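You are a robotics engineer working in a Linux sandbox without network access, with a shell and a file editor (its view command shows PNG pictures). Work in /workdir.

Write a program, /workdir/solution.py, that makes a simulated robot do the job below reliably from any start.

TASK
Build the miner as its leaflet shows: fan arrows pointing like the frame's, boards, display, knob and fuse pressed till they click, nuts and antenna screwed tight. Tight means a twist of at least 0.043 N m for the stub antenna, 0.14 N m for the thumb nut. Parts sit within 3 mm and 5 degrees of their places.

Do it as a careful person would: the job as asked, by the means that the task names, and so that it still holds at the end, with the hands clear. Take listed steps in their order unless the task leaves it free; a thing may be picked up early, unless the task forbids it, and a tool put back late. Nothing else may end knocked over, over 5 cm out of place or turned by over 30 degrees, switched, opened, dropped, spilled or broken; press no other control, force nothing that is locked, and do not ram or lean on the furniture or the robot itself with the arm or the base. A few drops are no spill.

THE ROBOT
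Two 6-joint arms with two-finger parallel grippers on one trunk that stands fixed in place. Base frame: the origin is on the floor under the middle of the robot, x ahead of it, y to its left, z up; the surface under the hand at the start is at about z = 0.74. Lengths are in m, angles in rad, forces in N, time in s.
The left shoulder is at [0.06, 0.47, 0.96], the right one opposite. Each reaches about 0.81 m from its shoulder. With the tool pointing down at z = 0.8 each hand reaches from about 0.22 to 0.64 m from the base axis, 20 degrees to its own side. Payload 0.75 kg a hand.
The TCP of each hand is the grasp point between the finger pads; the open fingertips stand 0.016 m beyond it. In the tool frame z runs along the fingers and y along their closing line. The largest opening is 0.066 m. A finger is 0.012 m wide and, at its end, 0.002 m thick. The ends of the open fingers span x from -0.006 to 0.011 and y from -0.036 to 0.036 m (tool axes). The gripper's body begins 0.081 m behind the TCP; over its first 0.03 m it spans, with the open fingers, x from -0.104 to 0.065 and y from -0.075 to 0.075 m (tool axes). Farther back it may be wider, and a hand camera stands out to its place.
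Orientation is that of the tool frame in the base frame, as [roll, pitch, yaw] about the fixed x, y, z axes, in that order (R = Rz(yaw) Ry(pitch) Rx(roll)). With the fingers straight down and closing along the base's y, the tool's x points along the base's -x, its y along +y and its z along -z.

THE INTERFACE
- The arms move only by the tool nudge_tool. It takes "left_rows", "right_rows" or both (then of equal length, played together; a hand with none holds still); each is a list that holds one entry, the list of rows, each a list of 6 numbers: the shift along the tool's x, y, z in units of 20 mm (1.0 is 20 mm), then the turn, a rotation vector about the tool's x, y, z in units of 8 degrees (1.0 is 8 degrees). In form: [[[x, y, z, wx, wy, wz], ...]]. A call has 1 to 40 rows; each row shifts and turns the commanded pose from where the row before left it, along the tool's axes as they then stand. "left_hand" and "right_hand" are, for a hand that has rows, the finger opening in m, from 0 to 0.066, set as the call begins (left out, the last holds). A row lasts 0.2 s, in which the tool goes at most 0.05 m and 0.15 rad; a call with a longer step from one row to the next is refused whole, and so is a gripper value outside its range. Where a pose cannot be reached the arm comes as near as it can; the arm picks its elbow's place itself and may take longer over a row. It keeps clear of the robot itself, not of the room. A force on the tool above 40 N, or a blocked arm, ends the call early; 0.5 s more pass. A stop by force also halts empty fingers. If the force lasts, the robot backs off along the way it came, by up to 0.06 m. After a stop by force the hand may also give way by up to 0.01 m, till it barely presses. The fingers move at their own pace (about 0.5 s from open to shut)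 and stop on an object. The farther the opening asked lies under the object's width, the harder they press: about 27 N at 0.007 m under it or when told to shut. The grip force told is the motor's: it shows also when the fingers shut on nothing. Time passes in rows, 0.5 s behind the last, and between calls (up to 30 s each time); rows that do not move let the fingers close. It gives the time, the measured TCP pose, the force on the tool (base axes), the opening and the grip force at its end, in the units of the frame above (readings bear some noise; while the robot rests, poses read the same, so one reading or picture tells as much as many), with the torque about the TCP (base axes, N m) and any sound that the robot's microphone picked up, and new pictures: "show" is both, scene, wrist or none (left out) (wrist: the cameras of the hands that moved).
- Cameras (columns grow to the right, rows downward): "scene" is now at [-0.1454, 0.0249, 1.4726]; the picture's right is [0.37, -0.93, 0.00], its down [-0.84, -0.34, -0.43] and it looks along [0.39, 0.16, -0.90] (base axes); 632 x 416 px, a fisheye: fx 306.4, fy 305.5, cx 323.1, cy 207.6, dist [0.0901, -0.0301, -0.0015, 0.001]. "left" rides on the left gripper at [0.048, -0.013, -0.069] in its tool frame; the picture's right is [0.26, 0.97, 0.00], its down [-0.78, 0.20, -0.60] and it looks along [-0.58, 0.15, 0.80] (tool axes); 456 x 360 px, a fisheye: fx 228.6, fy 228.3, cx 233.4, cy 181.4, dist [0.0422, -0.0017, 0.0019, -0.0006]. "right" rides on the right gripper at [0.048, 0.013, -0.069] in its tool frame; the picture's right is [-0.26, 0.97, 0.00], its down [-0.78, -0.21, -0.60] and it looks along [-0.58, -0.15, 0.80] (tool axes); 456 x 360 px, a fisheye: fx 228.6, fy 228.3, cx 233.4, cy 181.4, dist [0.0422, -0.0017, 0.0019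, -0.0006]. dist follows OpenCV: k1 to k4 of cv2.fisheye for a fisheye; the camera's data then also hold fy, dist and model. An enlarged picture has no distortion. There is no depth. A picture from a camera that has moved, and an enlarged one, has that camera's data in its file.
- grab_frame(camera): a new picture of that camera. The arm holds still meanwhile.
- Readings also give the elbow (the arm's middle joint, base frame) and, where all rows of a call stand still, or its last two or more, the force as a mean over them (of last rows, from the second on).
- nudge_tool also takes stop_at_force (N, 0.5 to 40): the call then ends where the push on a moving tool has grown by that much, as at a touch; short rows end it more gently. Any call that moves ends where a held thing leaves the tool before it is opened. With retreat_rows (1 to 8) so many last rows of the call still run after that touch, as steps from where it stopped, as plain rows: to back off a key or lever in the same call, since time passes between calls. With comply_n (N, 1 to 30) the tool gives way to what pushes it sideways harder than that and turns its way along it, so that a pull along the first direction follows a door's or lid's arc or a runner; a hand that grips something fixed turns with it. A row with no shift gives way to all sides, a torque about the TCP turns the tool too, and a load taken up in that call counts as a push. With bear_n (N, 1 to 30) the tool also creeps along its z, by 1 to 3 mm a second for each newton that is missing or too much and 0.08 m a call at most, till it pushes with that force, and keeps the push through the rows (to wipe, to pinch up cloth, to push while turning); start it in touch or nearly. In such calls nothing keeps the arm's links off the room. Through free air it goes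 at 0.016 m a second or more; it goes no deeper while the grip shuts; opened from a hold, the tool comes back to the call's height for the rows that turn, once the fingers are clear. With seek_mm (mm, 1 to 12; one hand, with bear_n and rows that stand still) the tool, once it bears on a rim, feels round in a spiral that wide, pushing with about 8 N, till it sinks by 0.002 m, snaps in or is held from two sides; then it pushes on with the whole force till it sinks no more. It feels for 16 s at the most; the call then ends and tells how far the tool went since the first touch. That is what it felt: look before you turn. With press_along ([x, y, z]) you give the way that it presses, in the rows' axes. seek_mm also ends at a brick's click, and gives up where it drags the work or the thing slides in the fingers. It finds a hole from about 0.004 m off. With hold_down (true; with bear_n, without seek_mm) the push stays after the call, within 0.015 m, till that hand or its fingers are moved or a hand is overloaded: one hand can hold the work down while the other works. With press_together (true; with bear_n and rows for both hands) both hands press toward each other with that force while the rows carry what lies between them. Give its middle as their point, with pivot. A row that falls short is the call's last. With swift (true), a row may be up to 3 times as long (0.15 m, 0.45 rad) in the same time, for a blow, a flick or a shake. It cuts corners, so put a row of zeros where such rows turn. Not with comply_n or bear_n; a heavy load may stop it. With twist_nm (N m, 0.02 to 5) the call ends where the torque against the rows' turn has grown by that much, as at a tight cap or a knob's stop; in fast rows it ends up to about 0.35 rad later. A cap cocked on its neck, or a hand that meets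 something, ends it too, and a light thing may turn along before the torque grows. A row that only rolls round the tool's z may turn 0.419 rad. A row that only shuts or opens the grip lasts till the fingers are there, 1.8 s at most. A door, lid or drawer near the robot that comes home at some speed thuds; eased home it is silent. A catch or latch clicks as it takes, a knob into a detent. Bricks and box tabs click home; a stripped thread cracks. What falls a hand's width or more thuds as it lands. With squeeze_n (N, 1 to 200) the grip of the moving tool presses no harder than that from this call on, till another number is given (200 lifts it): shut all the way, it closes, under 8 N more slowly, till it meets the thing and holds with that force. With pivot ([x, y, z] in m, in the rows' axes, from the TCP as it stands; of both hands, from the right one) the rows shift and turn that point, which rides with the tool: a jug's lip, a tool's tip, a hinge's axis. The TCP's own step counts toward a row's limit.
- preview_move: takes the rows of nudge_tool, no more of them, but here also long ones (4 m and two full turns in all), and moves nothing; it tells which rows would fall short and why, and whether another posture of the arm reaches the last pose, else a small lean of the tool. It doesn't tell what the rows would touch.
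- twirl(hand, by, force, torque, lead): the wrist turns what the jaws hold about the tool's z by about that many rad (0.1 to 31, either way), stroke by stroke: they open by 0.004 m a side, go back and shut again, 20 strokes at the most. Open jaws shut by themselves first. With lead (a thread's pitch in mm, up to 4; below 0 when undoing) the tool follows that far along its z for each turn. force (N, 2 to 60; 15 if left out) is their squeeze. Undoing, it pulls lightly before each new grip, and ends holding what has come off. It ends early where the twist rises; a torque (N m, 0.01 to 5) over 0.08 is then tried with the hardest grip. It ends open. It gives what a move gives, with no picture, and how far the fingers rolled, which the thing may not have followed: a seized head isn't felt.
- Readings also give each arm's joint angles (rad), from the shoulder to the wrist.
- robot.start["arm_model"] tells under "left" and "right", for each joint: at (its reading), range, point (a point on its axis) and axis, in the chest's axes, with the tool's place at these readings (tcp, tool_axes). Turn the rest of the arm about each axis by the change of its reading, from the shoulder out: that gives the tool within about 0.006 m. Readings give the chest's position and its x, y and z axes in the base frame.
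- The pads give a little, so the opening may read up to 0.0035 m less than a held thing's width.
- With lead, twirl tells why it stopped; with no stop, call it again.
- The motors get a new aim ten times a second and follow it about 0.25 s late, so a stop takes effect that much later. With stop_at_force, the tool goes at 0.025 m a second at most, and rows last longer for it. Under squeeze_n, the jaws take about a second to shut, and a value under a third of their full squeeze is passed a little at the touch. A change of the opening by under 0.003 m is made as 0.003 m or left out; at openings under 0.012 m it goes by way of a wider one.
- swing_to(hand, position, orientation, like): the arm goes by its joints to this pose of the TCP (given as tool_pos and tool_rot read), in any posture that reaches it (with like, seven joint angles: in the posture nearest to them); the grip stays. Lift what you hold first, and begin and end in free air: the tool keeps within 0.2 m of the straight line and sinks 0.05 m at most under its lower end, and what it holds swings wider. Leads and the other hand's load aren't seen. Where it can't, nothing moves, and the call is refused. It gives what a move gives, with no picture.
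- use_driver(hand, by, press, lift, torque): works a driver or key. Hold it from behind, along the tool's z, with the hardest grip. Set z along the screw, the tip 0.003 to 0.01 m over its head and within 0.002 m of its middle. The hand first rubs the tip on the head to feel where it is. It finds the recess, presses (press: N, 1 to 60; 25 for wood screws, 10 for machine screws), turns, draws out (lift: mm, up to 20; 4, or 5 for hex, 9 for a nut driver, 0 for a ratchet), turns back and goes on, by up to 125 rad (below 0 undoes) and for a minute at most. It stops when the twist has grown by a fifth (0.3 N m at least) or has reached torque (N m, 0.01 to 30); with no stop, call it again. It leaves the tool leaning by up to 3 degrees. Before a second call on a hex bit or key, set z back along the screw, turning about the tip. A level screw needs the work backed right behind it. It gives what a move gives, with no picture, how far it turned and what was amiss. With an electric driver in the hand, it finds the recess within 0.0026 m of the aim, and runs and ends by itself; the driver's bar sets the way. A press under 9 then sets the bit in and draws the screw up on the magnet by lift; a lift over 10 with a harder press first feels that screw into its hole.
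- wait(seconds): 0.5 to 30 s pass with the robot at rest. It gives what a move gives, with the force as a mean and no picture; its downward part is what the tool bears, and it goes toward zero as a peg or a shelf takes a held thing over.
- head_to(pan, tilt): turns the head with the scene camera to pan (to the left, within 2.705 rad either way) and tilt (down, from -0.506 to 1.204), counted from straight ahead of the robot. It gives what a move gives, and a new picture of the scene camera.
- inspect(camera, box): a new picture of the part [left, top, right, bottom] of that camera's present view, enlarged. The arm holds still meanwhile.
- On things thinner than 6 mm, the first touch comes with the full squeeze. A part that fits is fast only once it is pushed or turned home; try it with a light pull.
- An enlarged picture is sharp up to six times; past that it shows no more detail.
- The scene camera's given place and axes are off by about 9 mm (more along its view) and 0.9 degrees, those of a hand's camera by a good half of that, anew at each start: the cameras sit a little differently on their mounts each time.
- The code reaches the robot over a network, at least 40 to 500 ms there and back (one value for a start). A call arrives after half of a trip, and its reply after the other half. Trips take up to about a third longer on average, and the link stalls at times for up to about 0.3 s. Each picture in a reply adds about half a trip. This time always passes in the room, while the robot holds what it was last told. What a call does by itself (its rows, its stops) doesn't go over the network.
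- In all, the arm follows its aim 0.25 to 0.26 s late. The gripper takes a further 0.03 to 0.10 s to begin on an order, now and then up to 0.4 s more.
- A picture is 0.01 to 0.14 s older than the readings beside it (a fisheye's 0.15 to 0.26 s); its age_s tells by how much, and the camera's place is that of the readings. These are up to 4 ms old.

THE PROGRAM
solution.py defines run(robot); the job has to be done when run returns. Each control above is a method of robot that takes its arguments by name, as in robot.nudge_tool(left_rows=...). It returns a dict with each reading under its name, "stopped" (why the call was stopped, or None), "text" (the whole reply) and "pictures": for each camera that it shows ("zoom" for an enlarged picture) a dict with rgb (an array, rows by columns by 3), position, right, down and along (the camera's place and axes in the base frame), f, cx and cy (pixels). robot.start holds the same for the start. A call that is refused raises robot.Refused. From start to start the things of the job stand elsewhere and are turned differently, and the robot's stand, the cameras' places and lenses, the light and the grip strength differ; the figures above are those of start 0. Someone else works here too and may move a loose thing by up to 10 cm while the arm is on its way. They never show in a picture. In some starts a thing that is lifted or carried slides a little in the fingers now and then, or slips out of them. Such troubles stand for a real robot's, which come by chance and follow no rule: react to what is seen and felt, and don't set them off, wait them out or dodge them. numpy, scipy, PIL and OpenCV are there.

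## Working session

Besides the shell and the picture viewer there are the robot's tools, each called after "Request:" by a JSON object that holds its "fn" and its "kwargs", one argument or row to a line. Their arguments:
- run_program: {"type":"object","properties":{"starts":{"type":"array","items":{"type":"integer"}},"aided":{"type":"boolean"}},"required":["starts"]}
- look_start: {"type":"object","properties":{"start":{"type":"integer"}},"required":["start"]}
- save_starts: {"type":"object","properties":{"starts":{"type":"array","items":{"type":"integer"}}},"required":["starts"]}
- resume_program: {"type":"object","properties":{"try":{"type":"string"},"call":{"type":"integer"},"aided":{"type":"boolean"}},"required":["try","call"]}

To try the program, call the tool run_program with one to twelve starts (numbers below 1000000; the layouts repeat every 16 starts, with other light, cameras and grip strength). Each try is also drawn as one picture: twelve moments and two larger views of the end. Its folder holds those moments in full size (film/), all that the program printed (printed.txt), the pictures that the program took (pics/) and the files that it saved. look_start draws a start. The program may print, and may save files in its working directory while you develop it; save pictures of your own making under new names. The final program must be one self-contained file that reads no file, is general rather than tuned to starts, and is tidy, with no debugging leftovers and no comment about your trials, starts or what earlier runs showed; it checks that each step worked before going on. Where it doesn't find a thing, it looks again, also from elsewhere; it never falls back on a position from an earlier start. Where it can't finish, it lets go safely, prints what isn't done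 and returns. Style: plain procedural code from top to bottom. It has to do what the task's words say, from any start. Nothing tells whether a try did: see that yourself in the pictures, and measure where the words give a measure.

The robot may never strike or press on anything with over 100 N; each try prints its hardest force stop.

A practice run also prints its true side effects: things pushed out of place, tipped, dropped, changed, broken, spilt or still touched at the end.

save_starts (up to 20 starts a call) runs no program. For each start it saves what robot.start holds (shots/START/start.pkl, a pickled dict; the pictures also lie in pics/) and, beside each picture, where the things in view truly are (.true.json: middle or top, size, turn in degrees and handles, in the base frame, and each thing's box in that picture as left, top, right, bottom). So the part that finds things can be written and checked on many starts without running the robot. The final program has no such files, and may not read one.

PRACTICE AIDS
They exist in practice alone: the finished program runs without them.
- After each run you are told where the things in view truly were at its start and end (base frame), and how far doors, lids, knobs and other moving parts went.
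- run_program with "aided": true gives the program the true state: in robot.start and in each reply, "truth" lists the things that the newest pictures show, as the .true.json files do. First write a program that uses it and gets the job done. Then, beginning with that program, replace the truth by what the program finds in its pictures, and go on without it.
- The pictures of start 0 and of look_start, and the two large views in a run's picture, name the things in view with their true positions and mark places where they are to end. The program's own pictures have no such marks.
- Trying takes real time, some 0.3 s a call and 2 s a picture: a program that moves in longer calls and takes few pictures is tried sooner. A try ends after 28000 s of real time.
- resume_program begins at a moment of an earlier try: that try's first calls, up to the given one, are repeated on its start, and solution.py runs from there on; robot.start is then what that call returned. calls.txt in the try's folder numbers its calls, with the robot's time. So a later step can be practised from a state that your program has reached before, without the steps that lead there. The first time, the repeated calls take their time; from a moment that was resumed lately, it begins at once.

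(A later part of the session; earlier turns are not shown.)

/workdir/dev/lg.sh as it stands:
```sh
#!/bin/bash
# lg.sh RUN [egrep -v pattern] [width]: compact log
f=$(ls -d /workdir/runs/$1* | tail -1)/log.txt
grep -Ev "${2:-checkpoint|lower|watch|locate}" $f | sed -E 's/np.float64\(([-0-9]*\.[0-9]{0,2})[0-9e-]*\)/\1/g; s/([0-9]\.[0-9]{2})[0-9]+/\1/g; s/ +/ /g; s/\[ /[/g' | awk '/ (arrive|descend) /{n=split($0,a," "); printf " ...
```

View /workdir/dev/m.jpg

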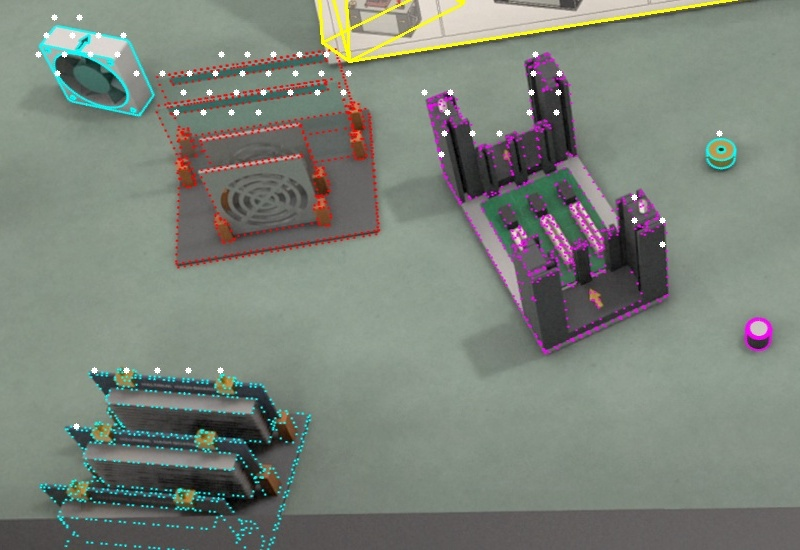

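Request:
{"fn": "run_program", "kwargs": {
  "starts": [40,46,47,44]
}}

```text
start 40: the program ran to its end; ended at 856 s after 373 calls; force stops 0; side effects: none; picture: runs/064_start40/film.png
truly, at the start (base frame, m): miner frame middle [0.415, 0.0, 0.786], turned -90.0 degrees; case fan middle [0.374, 0.339, 0.77], turned -18.0 degrees; case fan middle [0.672, 0.359, 0.77], turned -86.0 degrees; fan guard middle [0.462, 0.257, 0.78], turned -81.0 degrees; fan guard middle [0.489, 0.261, 0.78], turned -81.0 degrees; copper bus bar middle [0.314, -0.068, 0.744], turned 87.0 degrees; copper bus bar middle [0.372, -0.22, 0.744], turned -52.0 degrees; side panel middle [0.517, 0.266, 0.784], turned -81.0 degrees; side panel middle [0.545, 0.27, 0.784], turned -81.0 degrees; top deck middle [0.693, -0.262, 0.761], turned 29.0 degrees; hash board middle [0.259, 0.162, 0.78], turned -89.0 degrees; hash board middle [0.295, 0.162, 0.78], turned -89.0 degrees; hash board middle [0.331, 0.163, 0.78], turned -89.0 degrees; thumb nut middle [0.53, -0.327, 0.746], turned -166.0 degrees; control board middle [0.511, -0.023, 0.748], turned -13.0 degrees; display module middle [0.584, -0.414, 0.744], turned 59.0 degrees
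truly, at the end (base frame, m): miner frame middle [0.298, 0.022, 0.786], turned 0.0 degrees; case fan middle [0.365, 0.022, 0.784], turned 0.0 degrees; case fan middle [0.231, 0.023, 0.784], turned 0.0 degrees; fan guard middle [0.218, 0.023, 0.789], turned 90.0 degrees; fan guard middle [0.378, 0.022, 0.789], turned -90.0 degrees; copper bus bar middle [0.378, -0.07, 0.744], turned 87.0 degrees; copper bus bar middle [0.372, -0.22, 0.744], turned -52.0 degrees; side panel middle [0.509, 0.267, 0.784], turned -81.0 degrees; side panel middle [0.537, 0.271, 0.784], turned -81.0 degrees; top deck middle [0.693, -0.262, 0.761], turned 29.0 degrees; hash board middle [0.298, 0.019, 0.786], turned 0.0 degrees; hash board middle [0.298, 0.041, 0.786], turned 0.0 degrees; hash board middle [0.298, -0.003, 0.786], turned 0.0 degrees; thumb nut middle [0.53, -0.327, 0.746], turned -166.0 degrees; control board middle [0.511, -0.023, 0.748], turned -13.0 degrees; display module middle [0.584, -0.414, 0.744], turned 59.0 degrees
<run_path>.Lost: the bus bar is not where it was

start 46: the program ran to its end; ended at 1283 s after 602 calls; force stops 0; side effects: none; picture: runs/064_start46/film.png
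truly, at the start (base frame, m): miner frame middle [0.415, -0.1, 0.786], turned -90.0 degrees; case fan middle [0.396, 0.284, 0.77], turned 166.0 degrees; case fan middle [0.53, 0.304, 0.77], turned -47.0 degrees; fan guard middle [0.456, 0.129, 0.78], turned -82.0 degrees; fan guard middle [0.483, 0.132, 0.78], turned -82.0 degrees; copper bus bar middle [0.284, -0.057, 0.744], turned 91.0 degrees; copper bus bar middle [0.537, -0.106, 0.744], turned -17.0 degrees; side panel middle [0.511, 0.136, 0.784], turned -82.0 degrees; side panel middle [0.539, 0.14, 0.784], turned -82.0 degrees; top deck middle [0.424, -0.573, 0.754], turned -5.0 degrees; hash board middle [0.258, 0.107, 0.78], turned -61.0 degrees; hash board middle [0.29, 0.125, 0.78], turned -61.0 degrees; hash board middle [0.321, 0.142, 0.78], turned -61.0 degrees; thumb nut middle [0.349, -0.244, 0.746], turned -41.0 degrees; thumb nut middle [0.418, -0.374, 0.746], turned 48.0 degrees; control board middle [0.594, -0.377, 0.748], turned 123.0 degrees
truly, at the end (base frame, m): miner frame middle [0.298, -0.022, 0.786], turned -1.0 degrees; case fan middle [0.231, -0.022, 0.784], turned -1.0 degrees; case fan middle [0.364, -0.023, 0.784], turned -1.0 degrees; fan guard middle [0.217, -0.022, 0.789], turned 89.0 degrees; fan guard middle [0.378, -0.023, 0.789], turned -91.0 degrees; copper bus bar middle [0.328, -0.022, 0.819], turned 0.0 degrees; copper bus bar middle [0.268, -0.022, 0.819], turned 0.0 degrees; side panel middle [0.298, 0.018, 0.785], turned -1.0 degrees; side panel middle [0.297, -0.061, 0.785], turned -1.0 degrees; top deck middle [0.3, -0.019, 0.846], turned 0.0 degrees; hash board middle [0.298, -0.026, 0.786], turned 0.0 degrees; hash board middle [0.298, -0.004, 0.786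], turned -1.0 degrees; hash board middle [0.297, -0.048, 0.786], turned 0.0 degrees; thumb nut middle [0.349, -0.244, 0.746], turned -41.0 degrees; thumb nut middle [0.418, -0.374, 0.746], turned 48.0 degrees; control board middle [0.594, -0.377, 0.748], turned 123.0 degrees
<run_path>.Lost: the frame is not where it was

start 47: the program ran to its end; ended at 651 s after 334 calls; force stops 0; side effects: none; picture: runs/064_start47/film.png
truly, at the start (base frame, m): miner frame middle [0.332, -0.088, 0.786], turned -114.0 degrees; case fan middle [0.513, 0.281, 0.77], turned -132.0 degrees; case fan middle [0.301, 0.298, 0.77], turned -121.0 degrees; fan guard middle [0.45, 0.119, 0.78], turned -71.0 degrees; fan guard middle [0.476, 0.128, 0.78], turned -71.0 degrees; copper bus bar middle [0.615, -0.401, 0.744], turned -139.0 degrees; copper bus bar middle [0.447, -0.451, 0.744], turned 161.0 degrees; side panel middle [0.502, 0.137, 0.784], turned -71.0 degrees; side panel middle [0.529, 0.146, 0.784], turned -71.0 degrees; top deck middle [0.489, -0.261, 0.766], turned -88.0 degrees; hash board middle [0.288, 0.133, 0.78], turned -66.0 degrees; hash board middle [0.321, 0.148, 0.78], turned -66.0 degrees; hash board middle [0.354, 0.162, 0.78], turned -66.0 degrees; thumb nut middle [0.476, -0.119, 0.746], turned 174.0 degrees; thumb nut middle [0.413, -0.56, 0.746], turned 54.0 degrees; control board middle [0.473, -0.563, 0.748], turned 81.0 degrees
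truly, at the end (base frame, m): miner frame middle [0.293, -0.019, 0.786], turned 0.0 degrees; case fan middle [0.226, -0.02, 0.784], turned 0.0 degrees; case fan middle [0.36, -0.019, 0.784], turned 0.0 degrees; fan guard middle [0.212, -0.019, 0.789], turned 90.0 degrees; fan guard middle [0.373, -0.02, 0.789], turned -90.0 degrees; copper bus bar middle [0.615, -0.401, 0.744], turned -139.0 degrees; copper bus bar middle [0.447, -0.451, 0.744], turned 161.0 degrees; side panel middle [0.497, 0.14, 0.784], turned -71.0 degrees; side panel middle [0.523, 0.149, 0.784], turned -71.0 degrees; top deck middle [0.489, -0.261, 0.766], turned -88.0 degrees; hash board middle [0.293, -0.023, 0.786], turned 0.0 degrees; hash board middle [0.293, -0.001, 0.786], turned 0.0 degrees; hash board middle [0.348, 0.056, 0.747], turned 9.0 degrees; thumb nut middle [0.476, -0.119, 0.746], turned 174.0 degrees; thumb nut middle [0.413, -0.56, 0.746], turned 54.0 degrees; control board middle [0.473, -0.563, 0.748], turned 81.0 degrees
<run_path>.Slip: the hash board has slipped from the left hand

start 44: the program ran to its end; ended at 1406 s after 700 calls; force stops 0; side effects: none; picture: runs/064_start44/film.png
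truly, at the start (base frame, m): miner frame middle [0.533, 0.154, 0.786], turned 178.0 degrees; case fan middle [0.367, 0.487, 0.77], turned 79.0 degrees; case fan middle [0.473, 0.401, 0.77], turned -98.0 degrees; fan guard middle [0.487, 0.285, 0.78], turned -90.0 degrees; fan guard middle [0.515, 0.285, 0.78], turned -90.0 degrees; copper bus bar middle [0.55, 0.016, 0.744], turned -123.0 degrees; copper bus bar middle [0.452, -0.25, 0.744], turned 61.0 degrees; side panel middle [0.543, 0.285, 0.784], turned -90.0 degrees; side panel middle [0.571, 0.285, 0.784], turned -90.0 degrees; top deck middle [0.477, -0.047, 0.758], turned -151.0 degrees; hash board middle [0.265, 0.138, 0.78], turned -102.0 degrees; hash board middle [0.3, 0.131, 0.78], turned -102.0 degrees; hash board middle [0.335, 0.123, 0.78], turned -102.0 degrees; thumb nut middle [0.421, 0.087, 0.746], turned -90.0 degrees; thumb nut middle [0.449, -0.351, 0.746], turned -104.0 degrees; control board middle [0.561, -0.173, 0.751], turned -175.0 degrees
truly, at the end (base frame, m): miner frame middle [0.289, -0.018, 0.786], turned 0.0 degrees; case fan middle [0.223, -0.018, 0.784], turned 1.0 degrees; case fan middle [0.356, -0.018, 0.784], turned 1.0 degrees; fan guard middle [0.208, -0.018, 0.789], turned 91.0 degrees; fan guard middle [0.37, -0.017, 0.789], turned -89.0 degrees; copper bus bar middle [0.26, -0.019, 0.819], turned -179.0 degrees; side panel middle [0.289, 0.021, 0.785], turned 0.0 degrees; side panel middle [0.29, -0.058, 0.785], turned 1.0 degrees; top deck middle [0.289, -0.017, 0.838], turned 0.0 degrees; hash board middle [0.289, -0.022, 0.786], turned 1.0 degrees; hash board middle [0.289, 0.0, 0.786], turned 0.0 degrees; hash board middle [0.289, -0.044, 0.786], turned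 1.0 degrees; thumb nut middle [0.22, -0.057, 0.833], turned 111.0 degrees; thumb nut middle [0.413, -0.388, 0.746], turned -116.0 degrees; control board middle [0.561, -0.173, 0.751], turned -175.0 degrees; display module middle [0.575, -0.346, 0.744], turned -55.0 degrees
<run_path>.Lost: the thumb nut is not where it was
```

```bash
cd /workdir; dev/lg.sh 064_start47 'checkpoint|lower|watch|locate|misfit|frame \[|fingers \[' 200 | tail -42
```

```text
[292] poke 0 (1.04, 65.05) [0.3 -1.4 0.4]
[294] grip change [-0.01 -0.27 0.33 -0.28 0.08 0.14] on seat [-0.41 0.46 65.88 -0.13 0.07 0.21]
[294] poked 0.70 -4.07
[300] FITTED fan guard [-0.01 0.06 1. -0.08 0.04 -0.26] 0.95
[300] PLAN fan guard left grasp 2 cost 0.4 [0.48 0.12] None
   a 1.2 0.3 0.5
[305] gripped fan guard 1.3 of 2.5 27.3 [-0.02 0.51 0.22 0.06 0.23 0.15]
[311] grip change [0.21 0.31 -1.72 0.47 -0.21 0.07] on seat [-0.27 0.96 81.67 0.56 0. -0.16]
   a 0.7 0.3
[313] poke 0 (0.68, 65.49) [0.2 -0.4 1. ]
[315] grip change [-0.02 0.12 -1.28 -0.28 -0.06 -0.03] on seat [0.41 0.31 65.38 -0.16 -0.02 0.09]
[315] poked 0.54 -4.61
[319] FITTED fan guard [0.21 -0.31 0.7 0.14 0.02 0.11] 0.9
[320] PLAN hash board left grasp 5 cost 0.0 [0.3 0.13] None
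   a 1.0 0.6
[325] gripped hash board 0.8 of 1.7 27.0 [-0.5 -0.31 -0.44 -0.04 -0.13 -0.28]
[335] grip change [-0.02 -0.65 0.13 -0.42 -0.5 0.1 ] on seat [-0.86 -0.46 48.26 -0.2 -0.45 0.18]
   a 1.0 0.6 1.0 1.2 0.2
[338] poke 0 (0.61, 32.36) [1.2 -1.4 0.7]
[341] grip change [-0.12 -0.32 0.44 -0.03 -0.03 -0.07] on seat [-0.46 -0.54 32.81 -0.1 -0.04 0.04]
[341] poked 0.73 -3.54
[343] press 10 [0.2 -0. -0.39 0.06 -0.06 0.05] [-0.3 -0.8 14.4] False
[343] call 286 nudge_tool None heard: snap
[343] press 16 [0.61 0.4 -1.19 0.18 -0.05 -0.12] [-0.4 0.3 22.4] True
[347] FITTED hash board [0.19 -0.24 -0.07 -0.21 -0.15 -0.1 ] 0.61
[347] PLAN hash board left grasp 5 cost 0.0 [0.33 0.15] None
   a 1.0 0.7
[351] gripped hash board 0.8 of 1.7 26.7 [-0.67 -0.01 -0.14 -0.01 -0.28 -0.01]
[358] grip change [0.76 -0.35 0.62 0.01 -0.45 0.18] on seat [1.59 -0.89 47.6 0.06 -0.54 0.07]
   a 1.1 0.5
[361] poke 0 (0.86, 32.30) [0.3 -0.5 0. ]
[363] grip change [0.12 -0.03 0.43 0.07 -0.19 0.16] on seat [-0.52 -0.24 33.1 -0.11 -0.15 0.07]
[363] poked 0.61 -3.16
[365] press 10 [0.09 -0.1 -0.39 -0.11 -0.06 -0. ] [-0.2 -0.3 14.3] False
[366] call 318 nudge_tool None heard: snap
[366] press 16 [-0. 0.2 -1.29 0.07 -0.05 -0.12] [-1. 0.2 21.9] True
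[370] FITTED hash board [-0.04 0.17 -0.05 0.13 0.02 -0.05] 0.65
[371] PLAN hash board left grasp 5 cost 0.1 [0.37 0.16] None
   a 1.2 1.2
[374] gripped hash board 0.8 of 1.7 27.4 [-1.06 -0.35 -0.57 0.15 -0.1 -0.11]
[379] call 334 nudge_tool stopped in row 11 (left hand): the held thing left the tool; the commanded pose is now the measured one 
[379] ERROR line 810, in check_grip < line 837, in follow < line 1174, in travel < line 2159, in fit_part < line 2197, in carry_out < line 2289, in assemble < line 2297, in run < line 2358, in run :: 
```

View /workdir/runs/064_start47/film.png

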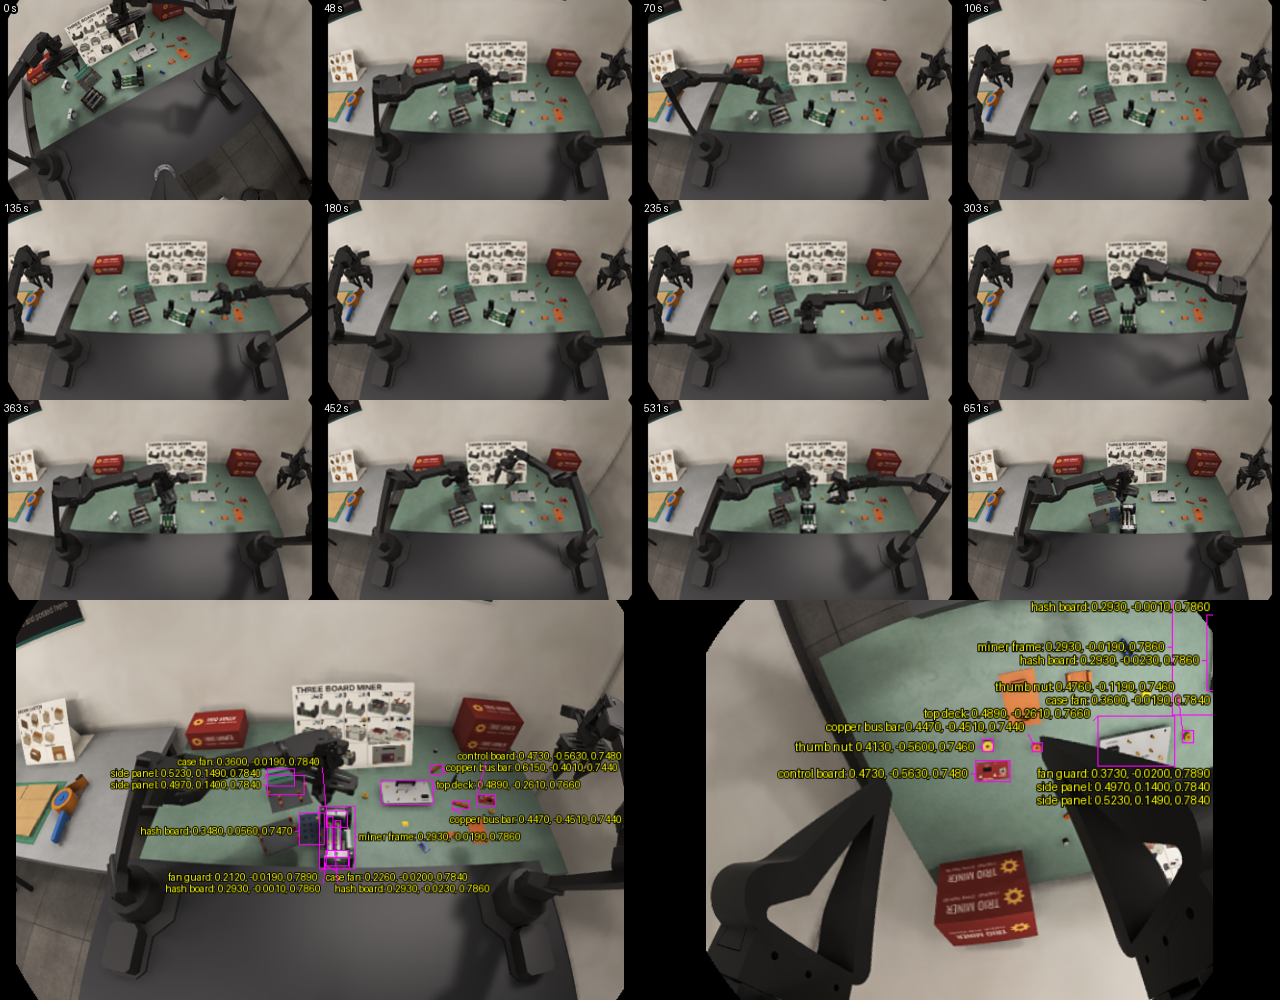

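```bash
cd /workdir; for s in 40 46 44; do echo == $s; dev/lg.sh 064_start$s 'checkpoint|lower|watch|locate|misfit|frame \[|fingers \[|poke |press|arrive|descend|gripped|grip change|poked|snap' 170 | cut -c1-150| tail -42; done
```

```text
== 40
[161] seen thumb nut [531.1 -326.84 740. ] -1 0 [0.82 0.87 0.78 1. 0.97]
[161] seen thumb nut [500.55 93.77 740. ] 0 0 [0.75 0.93 0.8 0.49 0.97]
[161] seen thumb nut [437.57 -414.75 740.02] -1 0 [0.36 0.34 0.38 1. 0.97]
[161] seen thumb nut [396.01 72.89 740. ] 0 0 [0. 0. 0. 0. 0.98]
[161] seen thumb nut [396.03 -71.44 740. ] 0 0 [0. 0. 0. 0. 1.]
[168] seen fuse [436.95 -425.9 742.5 ] 132 90 [0.85 0.85 0.85 1. 0.97]
[168] seen fuse [420.66 -294.24 743.49] -85 20 [0.19 0.32 0.11 1. 0.9 ]
[168] seen fuse [396.31 -59.35 742.5 ] 0 90 [0. 0. 0. 0. 0.92]
[168] seen fuse [396.3 85.13 742.5 ] 0 90 [0. 0. 0. 0. 0.52]
[168] seen antenna [428.94 -299.3 740.03] 2 0 [0.83 0.9 0.76 1. 0.98]
[168] seen antenna [463.37 -341.8 740.04] -2 0 [0.27 0.34 0.21 1. 0.98]
[168] seen antenna [568.61 -419.05 740. ] 3 0 [0.22 0.26 0.19 1. 0.97]
[168] seen antenna [342.21 189.15 740. ] 0 0 [0. 0. 0.34 0.01 0.95]
[168] seen antenna [338.53 211.13 740.01] 0 0 [0. 0. 0.57 0.13 0.98]
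[168] seen antenna [340.36 118.68 740. ] 0 0 [0. 0. 0.65 0.2 0.96]
[169] seen knob [471.05 -345.82 740.01] 3 0 [0.83 0.76 0.89 1. 1. ]
[169] seen knob [589.22 -85.06 740. ] -2 0 [0.41 0.32 0.52 1. 0.66]
[169] seen knob [570.79 -418.08 740. ] 1 0 [0.25 0.31 0.2 1. 0.91]
[169] seen knob [362.64 219.23 740. ] 0 0 [0. 0. 0.3 0. 0.97]
[169] seen knob [365.85 127.6 740. ] 0 0 [0. 0. 0.6 0.01 0.95]
[169] seen knob [365.09 172.75 740. ] 0 0 [0. 0. 0.6 0.01 0.93]
[169] seen knob [278.77 213.41 740. ] 0 0 [0. 0. 0. 0. 0.96]
[169] seen knob [317.7 214.53 740. ] 0 0 [0. 0. 0. 0. 0.95]
[169] survey lacking [] scenery 3 strange 0 blind 70
[172] work place [0.3 0.02] 0.0 21.37 stay 145.21 []
[173] PLAN frame left grasp 6 cost 1.5 [0.42 0. ] [0.3 0.02]
[234] PLAN fan left grasp 0 cost 0.0 [0.38 0.34] None
[258] FITTED fan [-0.54 -0.1 0.37 0.24 -0. 0.27] 0.82
[258] PLAN fan left grasp 4 cost 2.6 [0.67 0.36] None
[289] FITTED fan [-0.41 0.24 0.29 0.52 0.07 -0.32] 0.86
[290] PLAN fan guard left grasp 0 cost 0.0 [0.46 0.26] None
[317] FITTED fan guard [0.06 0.02 0.83 0.26 0.16 -0.2 ] 0.94
[317] PLAN fan guard left grasp 0 cost 0.0 [0.49 0.26] None
[344] FITTED fan guard [0.23 -0.34 0.75 0.09 0.23 -0.01] 0.91
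[344] PLAN hash board left grasp 0 cost 0.0 [0.27 0.16] None
[372] FITTED hash board [0.06 0.51 0.1 0.58 -0.08 -0.03] 0.74
[372] PLAN hash board left grasp 0 cost 0.0 [0.3 0.16] None
[402] FITTED hash board [0.06 1.31 0.1 1.18 -0.06 0.09] 0.73
[402] PLAN hash board left grasp 0 cost 0.0 [0.34 0.16] None
[437] FITTED hash board [0.08 0.36 0.48 0.31 -0.12 0.03] 0.69
[438] PLAN bus bar right grasp 0 cost 0.3 [0.32 -0.07] None
[443] ERROR line 1865, in look_at < line 1904, in pick < line 2195, in carry_out < line 2289, in assemble < line 2297, in run < line 2358, in run :: <
== 46
[168] seen antenna [373.18 608.33 740.02] 2 0 [0.22 0.2 0.71 1. 0.14]
[168] seen antenna [373.18 608.32 740.02] 2 0 [0.22 0.2 0.71 1. 0.14]
[168] seen antenna [307.06 186.48 740.01] 0 0 [0. 0. 0.79 0.19 0.96]
[168] seen antenna [352.28 104.89 740.01] 1 0 [0. 0. 0.57 0.12 0.96]
[168] seen antenna [343.49 126.6 740. ] 0 0 [0. 0. 0.28 0.02 0.95]
[168] seen antenna [494.5 650.37 740. ] 0 0 [0. 0.06 0.47 1. 0. ]
[169] seen knob [644.6 -462.78 740. ] 1 0 [0.78 0.79 0.78 1. 1. ]
[169] seen knob [602.43 -217.47 740.01] 0 0 [0.38 0.29 0.51 1. 0.67]
[169] seen knob [300.8 608.93 740.02] -1 0 [0.22 0.08 0.57 1. 0.33]
[169] seen knob [615.06 628.27 740.13] 1 0 [0.04 0.1 0.63 1. 0.03]
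[169] seen knob [375.82 112.12 740. ] 0 0 [0. 0. 0. 0. 0.95]
[169] seen knob [332.27 193.83 740. ] 0 0 [0. 0. 0.6 0.01 0.96]
[169] seen knob [346.03 168.73 740. ] 0 0 [0. 0. 0.6 0. 0.92]
[169] seen knob [362.31 138.15 740. ] 0 0 [0. 0. 0. 0. 0.93]
[169] survey lacking [] scenery 3 strange 0 blind 74
[171] work place [0.3 -0.02] 0.0 20.90 stay 144.55 ['bus bar']
[174] PLAN bus bar right grasp 0 cost 1.2 [0.29 -0.06] [0.28 -0.27]
[197] PLAN frame right grasp 0 cost 1.7 [0.42 -0.1 ] [0.3 -0.02]
[253] PLAN fan left grasp 0 cost 0.0 [0.4 0.29] None
[278] FITTED fan [0.56 -0.66 0.51 -0.14 0.03 0.1 ] 0.92
[279] PLAN fan left grasp 13 cost 0.4 [0.53 0.31] None
[310] FITTED fan [-0.08 -0.47 0.39 0.11 0.02 -0.03] 0.95
[310] PLAN fan guard left grasp 0 cost 0.0 [0.46 0.13] None
[334] FITTED fan guard [-0.13 -0.3 0.88 0.03 0.01 -0. ] 0.93
[334] PLAN fan guard left grasp 2 cost 0.6 [0.49 0.13] None
[366] FITTED fan guard [0.05 -0.29 0.95 0.09 0.09 0.06] 0.83
[367] PLAN hash board left grasp 5 cost 0.0 [0.26 0.11] None
[399] FITTED hash board [0.15 -0.26 0.06 -0.1 -0.17 0.18] 0.6
[399] PLAN hash board left grasp 5 cost 0.0 [0.3 0.13] None
[424] FITTED hash board [0.04 0.26 -0.11 0.28 -0.08 -0.02] 0.6
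[424] PLAN hash board left grasp 5 cost 0.2 [0.33 0.15] None
[453] FITTED hash board [0.3 -1.09 -0.06 -0.99 -0.29 -0.01] 0.56
[454] PLAN bus bar right grasp 0 cost 0.3 [0.27 -0.27] None
[481] FITTED bus bar [-0.3 0.2 0.35 0.52 -0.19 0.12] 0.88
[481] PLAN bus bar right grasp 2 cost 1.0 [0.54 -0.1 ] None
[505] FITTED bus bar [0.48 0.04 0.42 0.55 0.11 0.21] 0.86
[505] PLAN side panel left grasp 0 cost 0.0 [0.51 0.14] None
[539] FITTED side panel [0.01 0.28 0.23 -0.09 0.01 -0.06] 0.89
[540] PLAN side panel left grasp 2 cost 1.3 [0.54 0.14] None
[600] FITTED side panel [0.21 0.8 0.51 0.42 0.07 0.01] 0.75
[601] PLAN deck right grasp 11 cost 0.0 [0.43 -0.57] None
[633] ERROR line 1976, in measure < line 2181, in finish_part < line 2166, in fit_part < line 2197, in carry_out < line 2289, in assemble < line 2297,
== 44
[303] PLAN fan guard left grasp 0 cost 0.0 [0.49 0.28] None
[325] FITTED fan guard [0.12 -0.02 0.79 -0.02 0.25 0.06] 0.96
[325] PLAN fan guard left grasp 2 cost 0.4 [0.52 0.28] None
[353] FITTED fan guard [-0.14 -0.52 0.69 -0.08 0.11 0.06] 0.89
[354] PLAN hash board left grasp 0 cost 0.0 [0.27 0.14] None
[380] FITTED hash board [0.1 0.16 -0.01 0.23 -0.05 0.05] 0.68
[381] PLAN hash board left grasp 0 cost 0.0 [0.31 0.13] None
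[411] FITTED hash board [-0.04 -0.32 -0.01 -0.32 0.04 -0.14] 0.79
[411] PLAN hash board left grasp 0 cost 0.0 [0.34 0.12] None
[443] FITTED hash board [0.21 -0.7 0.51 -0.69 -0.2 0.2 ] 0.66
[444] PLAN bus bar right grasp 0 cost 0.3 [0.45 -0.25] None
[468] FITTED bus bar [0.7 0.02 0.69 0.19 -0.06 -0.07] 0.87
[468] PLAN bus bar left grasp 6 cost 4.0 [0.55 0.02] None
[498] FITTED bus bar [0.55 -0. 0.49 -0.4 0.01 0.2 ] 0.89
[499] PLAN side panel left grasp 0 cost 0.0 [0.55 0.28] None
[535] FITTED side panel [0.05 0.81 0.44 0.97 -0.09 -0.04] 0.86
[535] PLAN side panel left grasp 2 cost 0.8 [0.57 0.28] None
[566] FITTED side panel [-0.09 0.11 0.35 0.13 0.02 -0.06] 0.78
[567] PLAN deck right grasp 0 cost 0.0 [0.27 -0.18] None
[611] FITTED deck [-0.33 0.86 1.06 -0.3 0.11 -0.23] 0.78
[615] PLAN thumb nut left grasp 0 cost 0.0 [0.42 0.09] None
   t 5.4:0.05
[653] hold down [-0.61 0.35 -0.71] 11.16
[666] nut off home [-0.49 -1.15 3.86]
   t 10.8:0.03
[681] nut off home [-1.33 0.69 3.23]
   t 16.2:0.03
[695] nut off home [-1.4 0.27 2.6 ]
   t 21.6:0.06
[709] nut off home [-1.43 0.13 1.83]
   t 27.0:0.04
[725] nut off home [-1.47 0.15 1.13]
   t 32.0:0.02 32.4:0.06
[742] nut off home [-1.41 0.28 0.5 ]
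   t 32.8:0.04 33.3:0.08 33.7:0.05 34.2:0.07 34.6:0.02 35.1:0.02 35.5:0.06 36.0:0.05 36.4:0.05 36.9:0.07 37.3:0.06 37.7:0.09
[773] nut off home [-1.17 -0.08 0.01]
   t 38.2:0.13 38.6:0.13 39.1:0.3
[786] nut off home [-1.44 0.44 -0.26]
   t 39.5:0.19 40.0:0.28
[798] FITTED thumb nut [0.52 0.75 -0.24 -0.3 -0.18 0.33] 0.79
[799] PLAN thumb nut right grasp 0 cost 0.7 [0.45 -0.35] None
[803] ERROR line 1865, in look_at < line 1904, in pick < line 2195, in carry_out < line 2289, in assemble < line 2297, in run < line 2358, in run :: <
```

```bash
cd /workdir; sed -i 's/checkpoint|lower|watch|locate}/checkpoint|lower|watch|locate|seen |misfit|frame \\[|fingers \\[}/' dev/lg.sh; dev/lg.sh 064_start46 'checkpoint|watch' 200 | tail -32; ls runs/064_start46 | grep -E '^o' | tail -5; grep -h "grip change" runs/064*/log.txt | sed 's/.*grip change \[//; s/\].*//' | awk '{m=0; for(i=1;i<=6;i++){v=$i<0?-$i:$i; if(v>m)m=v}; if(m>1.6) print}'
```

```text
[593] locate 1 [0.01 0.06 -0.78 0.01 0.11 0. ] r:0.49/281/w1.0 s:0.41/346/w1.0 l:0.63/424/w1.0
[593] grip change [-0.87 -0.16 -0.8 -0.09 0.88 -0.09] on seat [-0.92 -0.99 75.68 -0.18 0.6 0.02]
[593] poked 1.36 -1.49
[594] lower 73.8 -> 51.7 [-0.01 -0.53 51.65 0.28 0.01 0.15] [0.5 -1.6 0.8]
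[595] lower 51.7 -> 29.8 [0.01 -0.28 29.76 0.29 -0.03 0.21] [1.4 -0.6 0.6]
[596] lower 29.8 -> 7.8 [0.53 -0.22 7.76 0.55 -0.2 0.18] [0.3 0.8 0.2]
[596] lower 7.8 -> -0.2 [0.21 -0.15 -0.23 0.46 -0.09 0.16] [0.5 -0.2 1.7]
[600] locate 0 [0.05 0.53 1.11 0.23 0.02 -0.09] r:0.69/600/w0.9 s:0.00/0/w1.0 l:0.75/600/w0.9
[600] locate 1 [-0.08 -0.29 0.47 -0.18 -0.05 -0.11] r:0.45/334/w1.0 s:0.38/280/w1.0 l:0.60/314/w1.0
[600] FITTED side panel [0.21 0.8 0.51 0.42 0.07 0.01] 0.75
[601] PLAN deck right grasp 11 cost 0.0 [0.43 -0.57] None
[603] locate 0 [-0.19 -3.18 0.56 0.25 0.08 0.09] r:0.73/600/w1.0
[603] locate 0 [0.01 0. 0.02 0.06 0.03 0.01] r:0.73/600/w1.0
   a 1.1 0.5
[605] gripped deck 7.4 of 7.6 28.1 [-0.11 -0.44 0.09 0. 0.17 0.33]
[620] locate 0 [-0.04 0.47 0.24 0.28 -0.12 -0.02] l:0.65/600/w0.8 s:0.73/600/w0.7 r:0.74/600/w1.0
[620] locate 1 [3. -0.59 1.42 -0.06 0.04 0.65] l:0.43/335/w0.1 s:0.52/96/w0.7 r:0.00/0/w1.0
[620] locate 0 [0.03 0.05 0.12 0.03 -0.01 -0.01] l:0.65/600/w0.9 s:0.73/600/w0.8 r:0.74/600/w1.0
[620] locate 1 [0.06 0.35 0.86 -0.08 0.04 0.05] l:0.42/343/w0.1 s:0.48/97/w0.7 r:0.00/0/w1.0
[621] grip change [-0.01 0.52 0.36 0.32 -0.13 -0.03] on seat [-3.24 0.88 18.18 0.37 -0.32 -0.66]
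   a 1.5 0.3
[624] poke 0 (1.03, 6.59) [-0.8 -0.4 1. ]
[627] locate 0 [-0.01 0.47 -0.08 0.11 -0.24 -0.02] l:0.66/600/w0.9 s:0.76/600/w1.0 r:0.74/600/w1.0
[627] locate 1 [0.01 0.25 1.48 -0.04 0.31 0.02] l:0.30/306/w0.4 s:0.53/105/w1.0 r:0.00/1/w1.0
[627] grip change [-0. 0.47 -0.08 0.11 -0.24 -0.02] on seat [-0.78 0.97 4.94 0.11 -0.5 -0.17]
[627] poked 1.47 -2.78
[628] lower 5.0 -> 4.8 [-1.1 1.43 4.78 0.31 -0.35 0.23] [-1.4 -2.5 4.4]
[632] locate 0 [-0.77 1.33 4.78 -5.22 -3.24 -0.17] l:0.69/600/w0.9 s:0.71/600/w0.9 r:0.72/600/w1.0
[632] locate 1 [-0.21 0.79 -0.5 -0.09 -0.02 0.08] l:0.37/301/w0.2 s:0.40/119/w0.8 r:0.31/68/w0.8
[633] locate 0 [-0.08 0.09 0.07 -0.12 -0.13 0.07] l:0.68/600/w1.0 s:0.73/600/w1.0 r:0.72/600/w1.0
[633] locate 1 [-0.19 -1.13 0.94 -0. 0.17 -0.26] l:0.27/292/w0.5 s:0.40/147/w0.9 r:0.21/108/w1.0
[633] ERROR line 1976, in measure < line 2181, in finish_part < line 2166, in fit_part < line 2197, in carry_out < line 2289, in assemble < line 2297, in run < line 2358, in run :: <run_path>.Lost: th
o107_c588.jpg
o108_c588.jpg
o109_c596.jpg
o110_c602.jpg
o111_c602.jpg
-1.73  0.27 -4.71  0.45  0.7   0.32
 0.39  0.06 -1.07  0.8  -2.04 -0.27
 2.75  0.18  1.4  -0.09 -0.03  0.51
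 2.3   0.08  1.86 -0.31 -0.62  0.18
-2.06  0.3   0.03 -0.23  0.12  0.12
-0.57  0.53  0.45 -0.06  2.76 -0.45
-5.41 -1.15  0.42  0.24  2.1   1.94
-1.58 -0.92 -2.93  0.    1.79  0.01
 0.36 -1.64  0.7  -0.58 -0.11  0.09
-0.69 -0.5  -5.89 -0.4   0.55  0.13
 0.21  0.31 -1.72  0.47 -0.21  0.07
```

```bash
cd /workdir; python3 dev/sh.py 064_start46 'o107*,o109*,o111*' 330; cat dev/sh.py
```

```text
"""sh.py RUN patterns cols height: montage of a run's overlays (kept under 1600 px wide)"""
import sys,glob,cv2,numpy as np
run=sorted(glob.glob(f'/workdir/runs/{sys.argv[1]}*'))[-1] if not sys.argv[1].startswith('/') else sys.argv[1]
fs=[f for p in sys.argv[2].split(',') for f in sorted(glob.glob(f'{run}/{p}*.jpg')+glob.glob(f'{run}/{p}*.png'))]
h=int(sys.argv[3]); rows=[[]]
for f in fs:
    im=cv2.imread(f); im=cv2.resize(im,(int(im.shape[1]*h/im.shape[0]),h),interpolation=cv2.INTER_AREA); cv2.putText(im,f.split('/')[-1][:-4],(3,14),0,0.45,(0,255,255),1)
    if sum(i.shape[1] for i in rows[-1])+im.shape[1]>1600 and rows[-1]: rows.append([])
    rows[-1].append(im)
rows=[np.hstack(r) for r in rows]; w=max(r.shape[1] for r in rows)
cv2.imwrite('/workdir/dev/m.jpg',np.vstack([np.pad(r,((0,0),(0,w-r.shape[1]),(0,0))) for r in rows]))
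```

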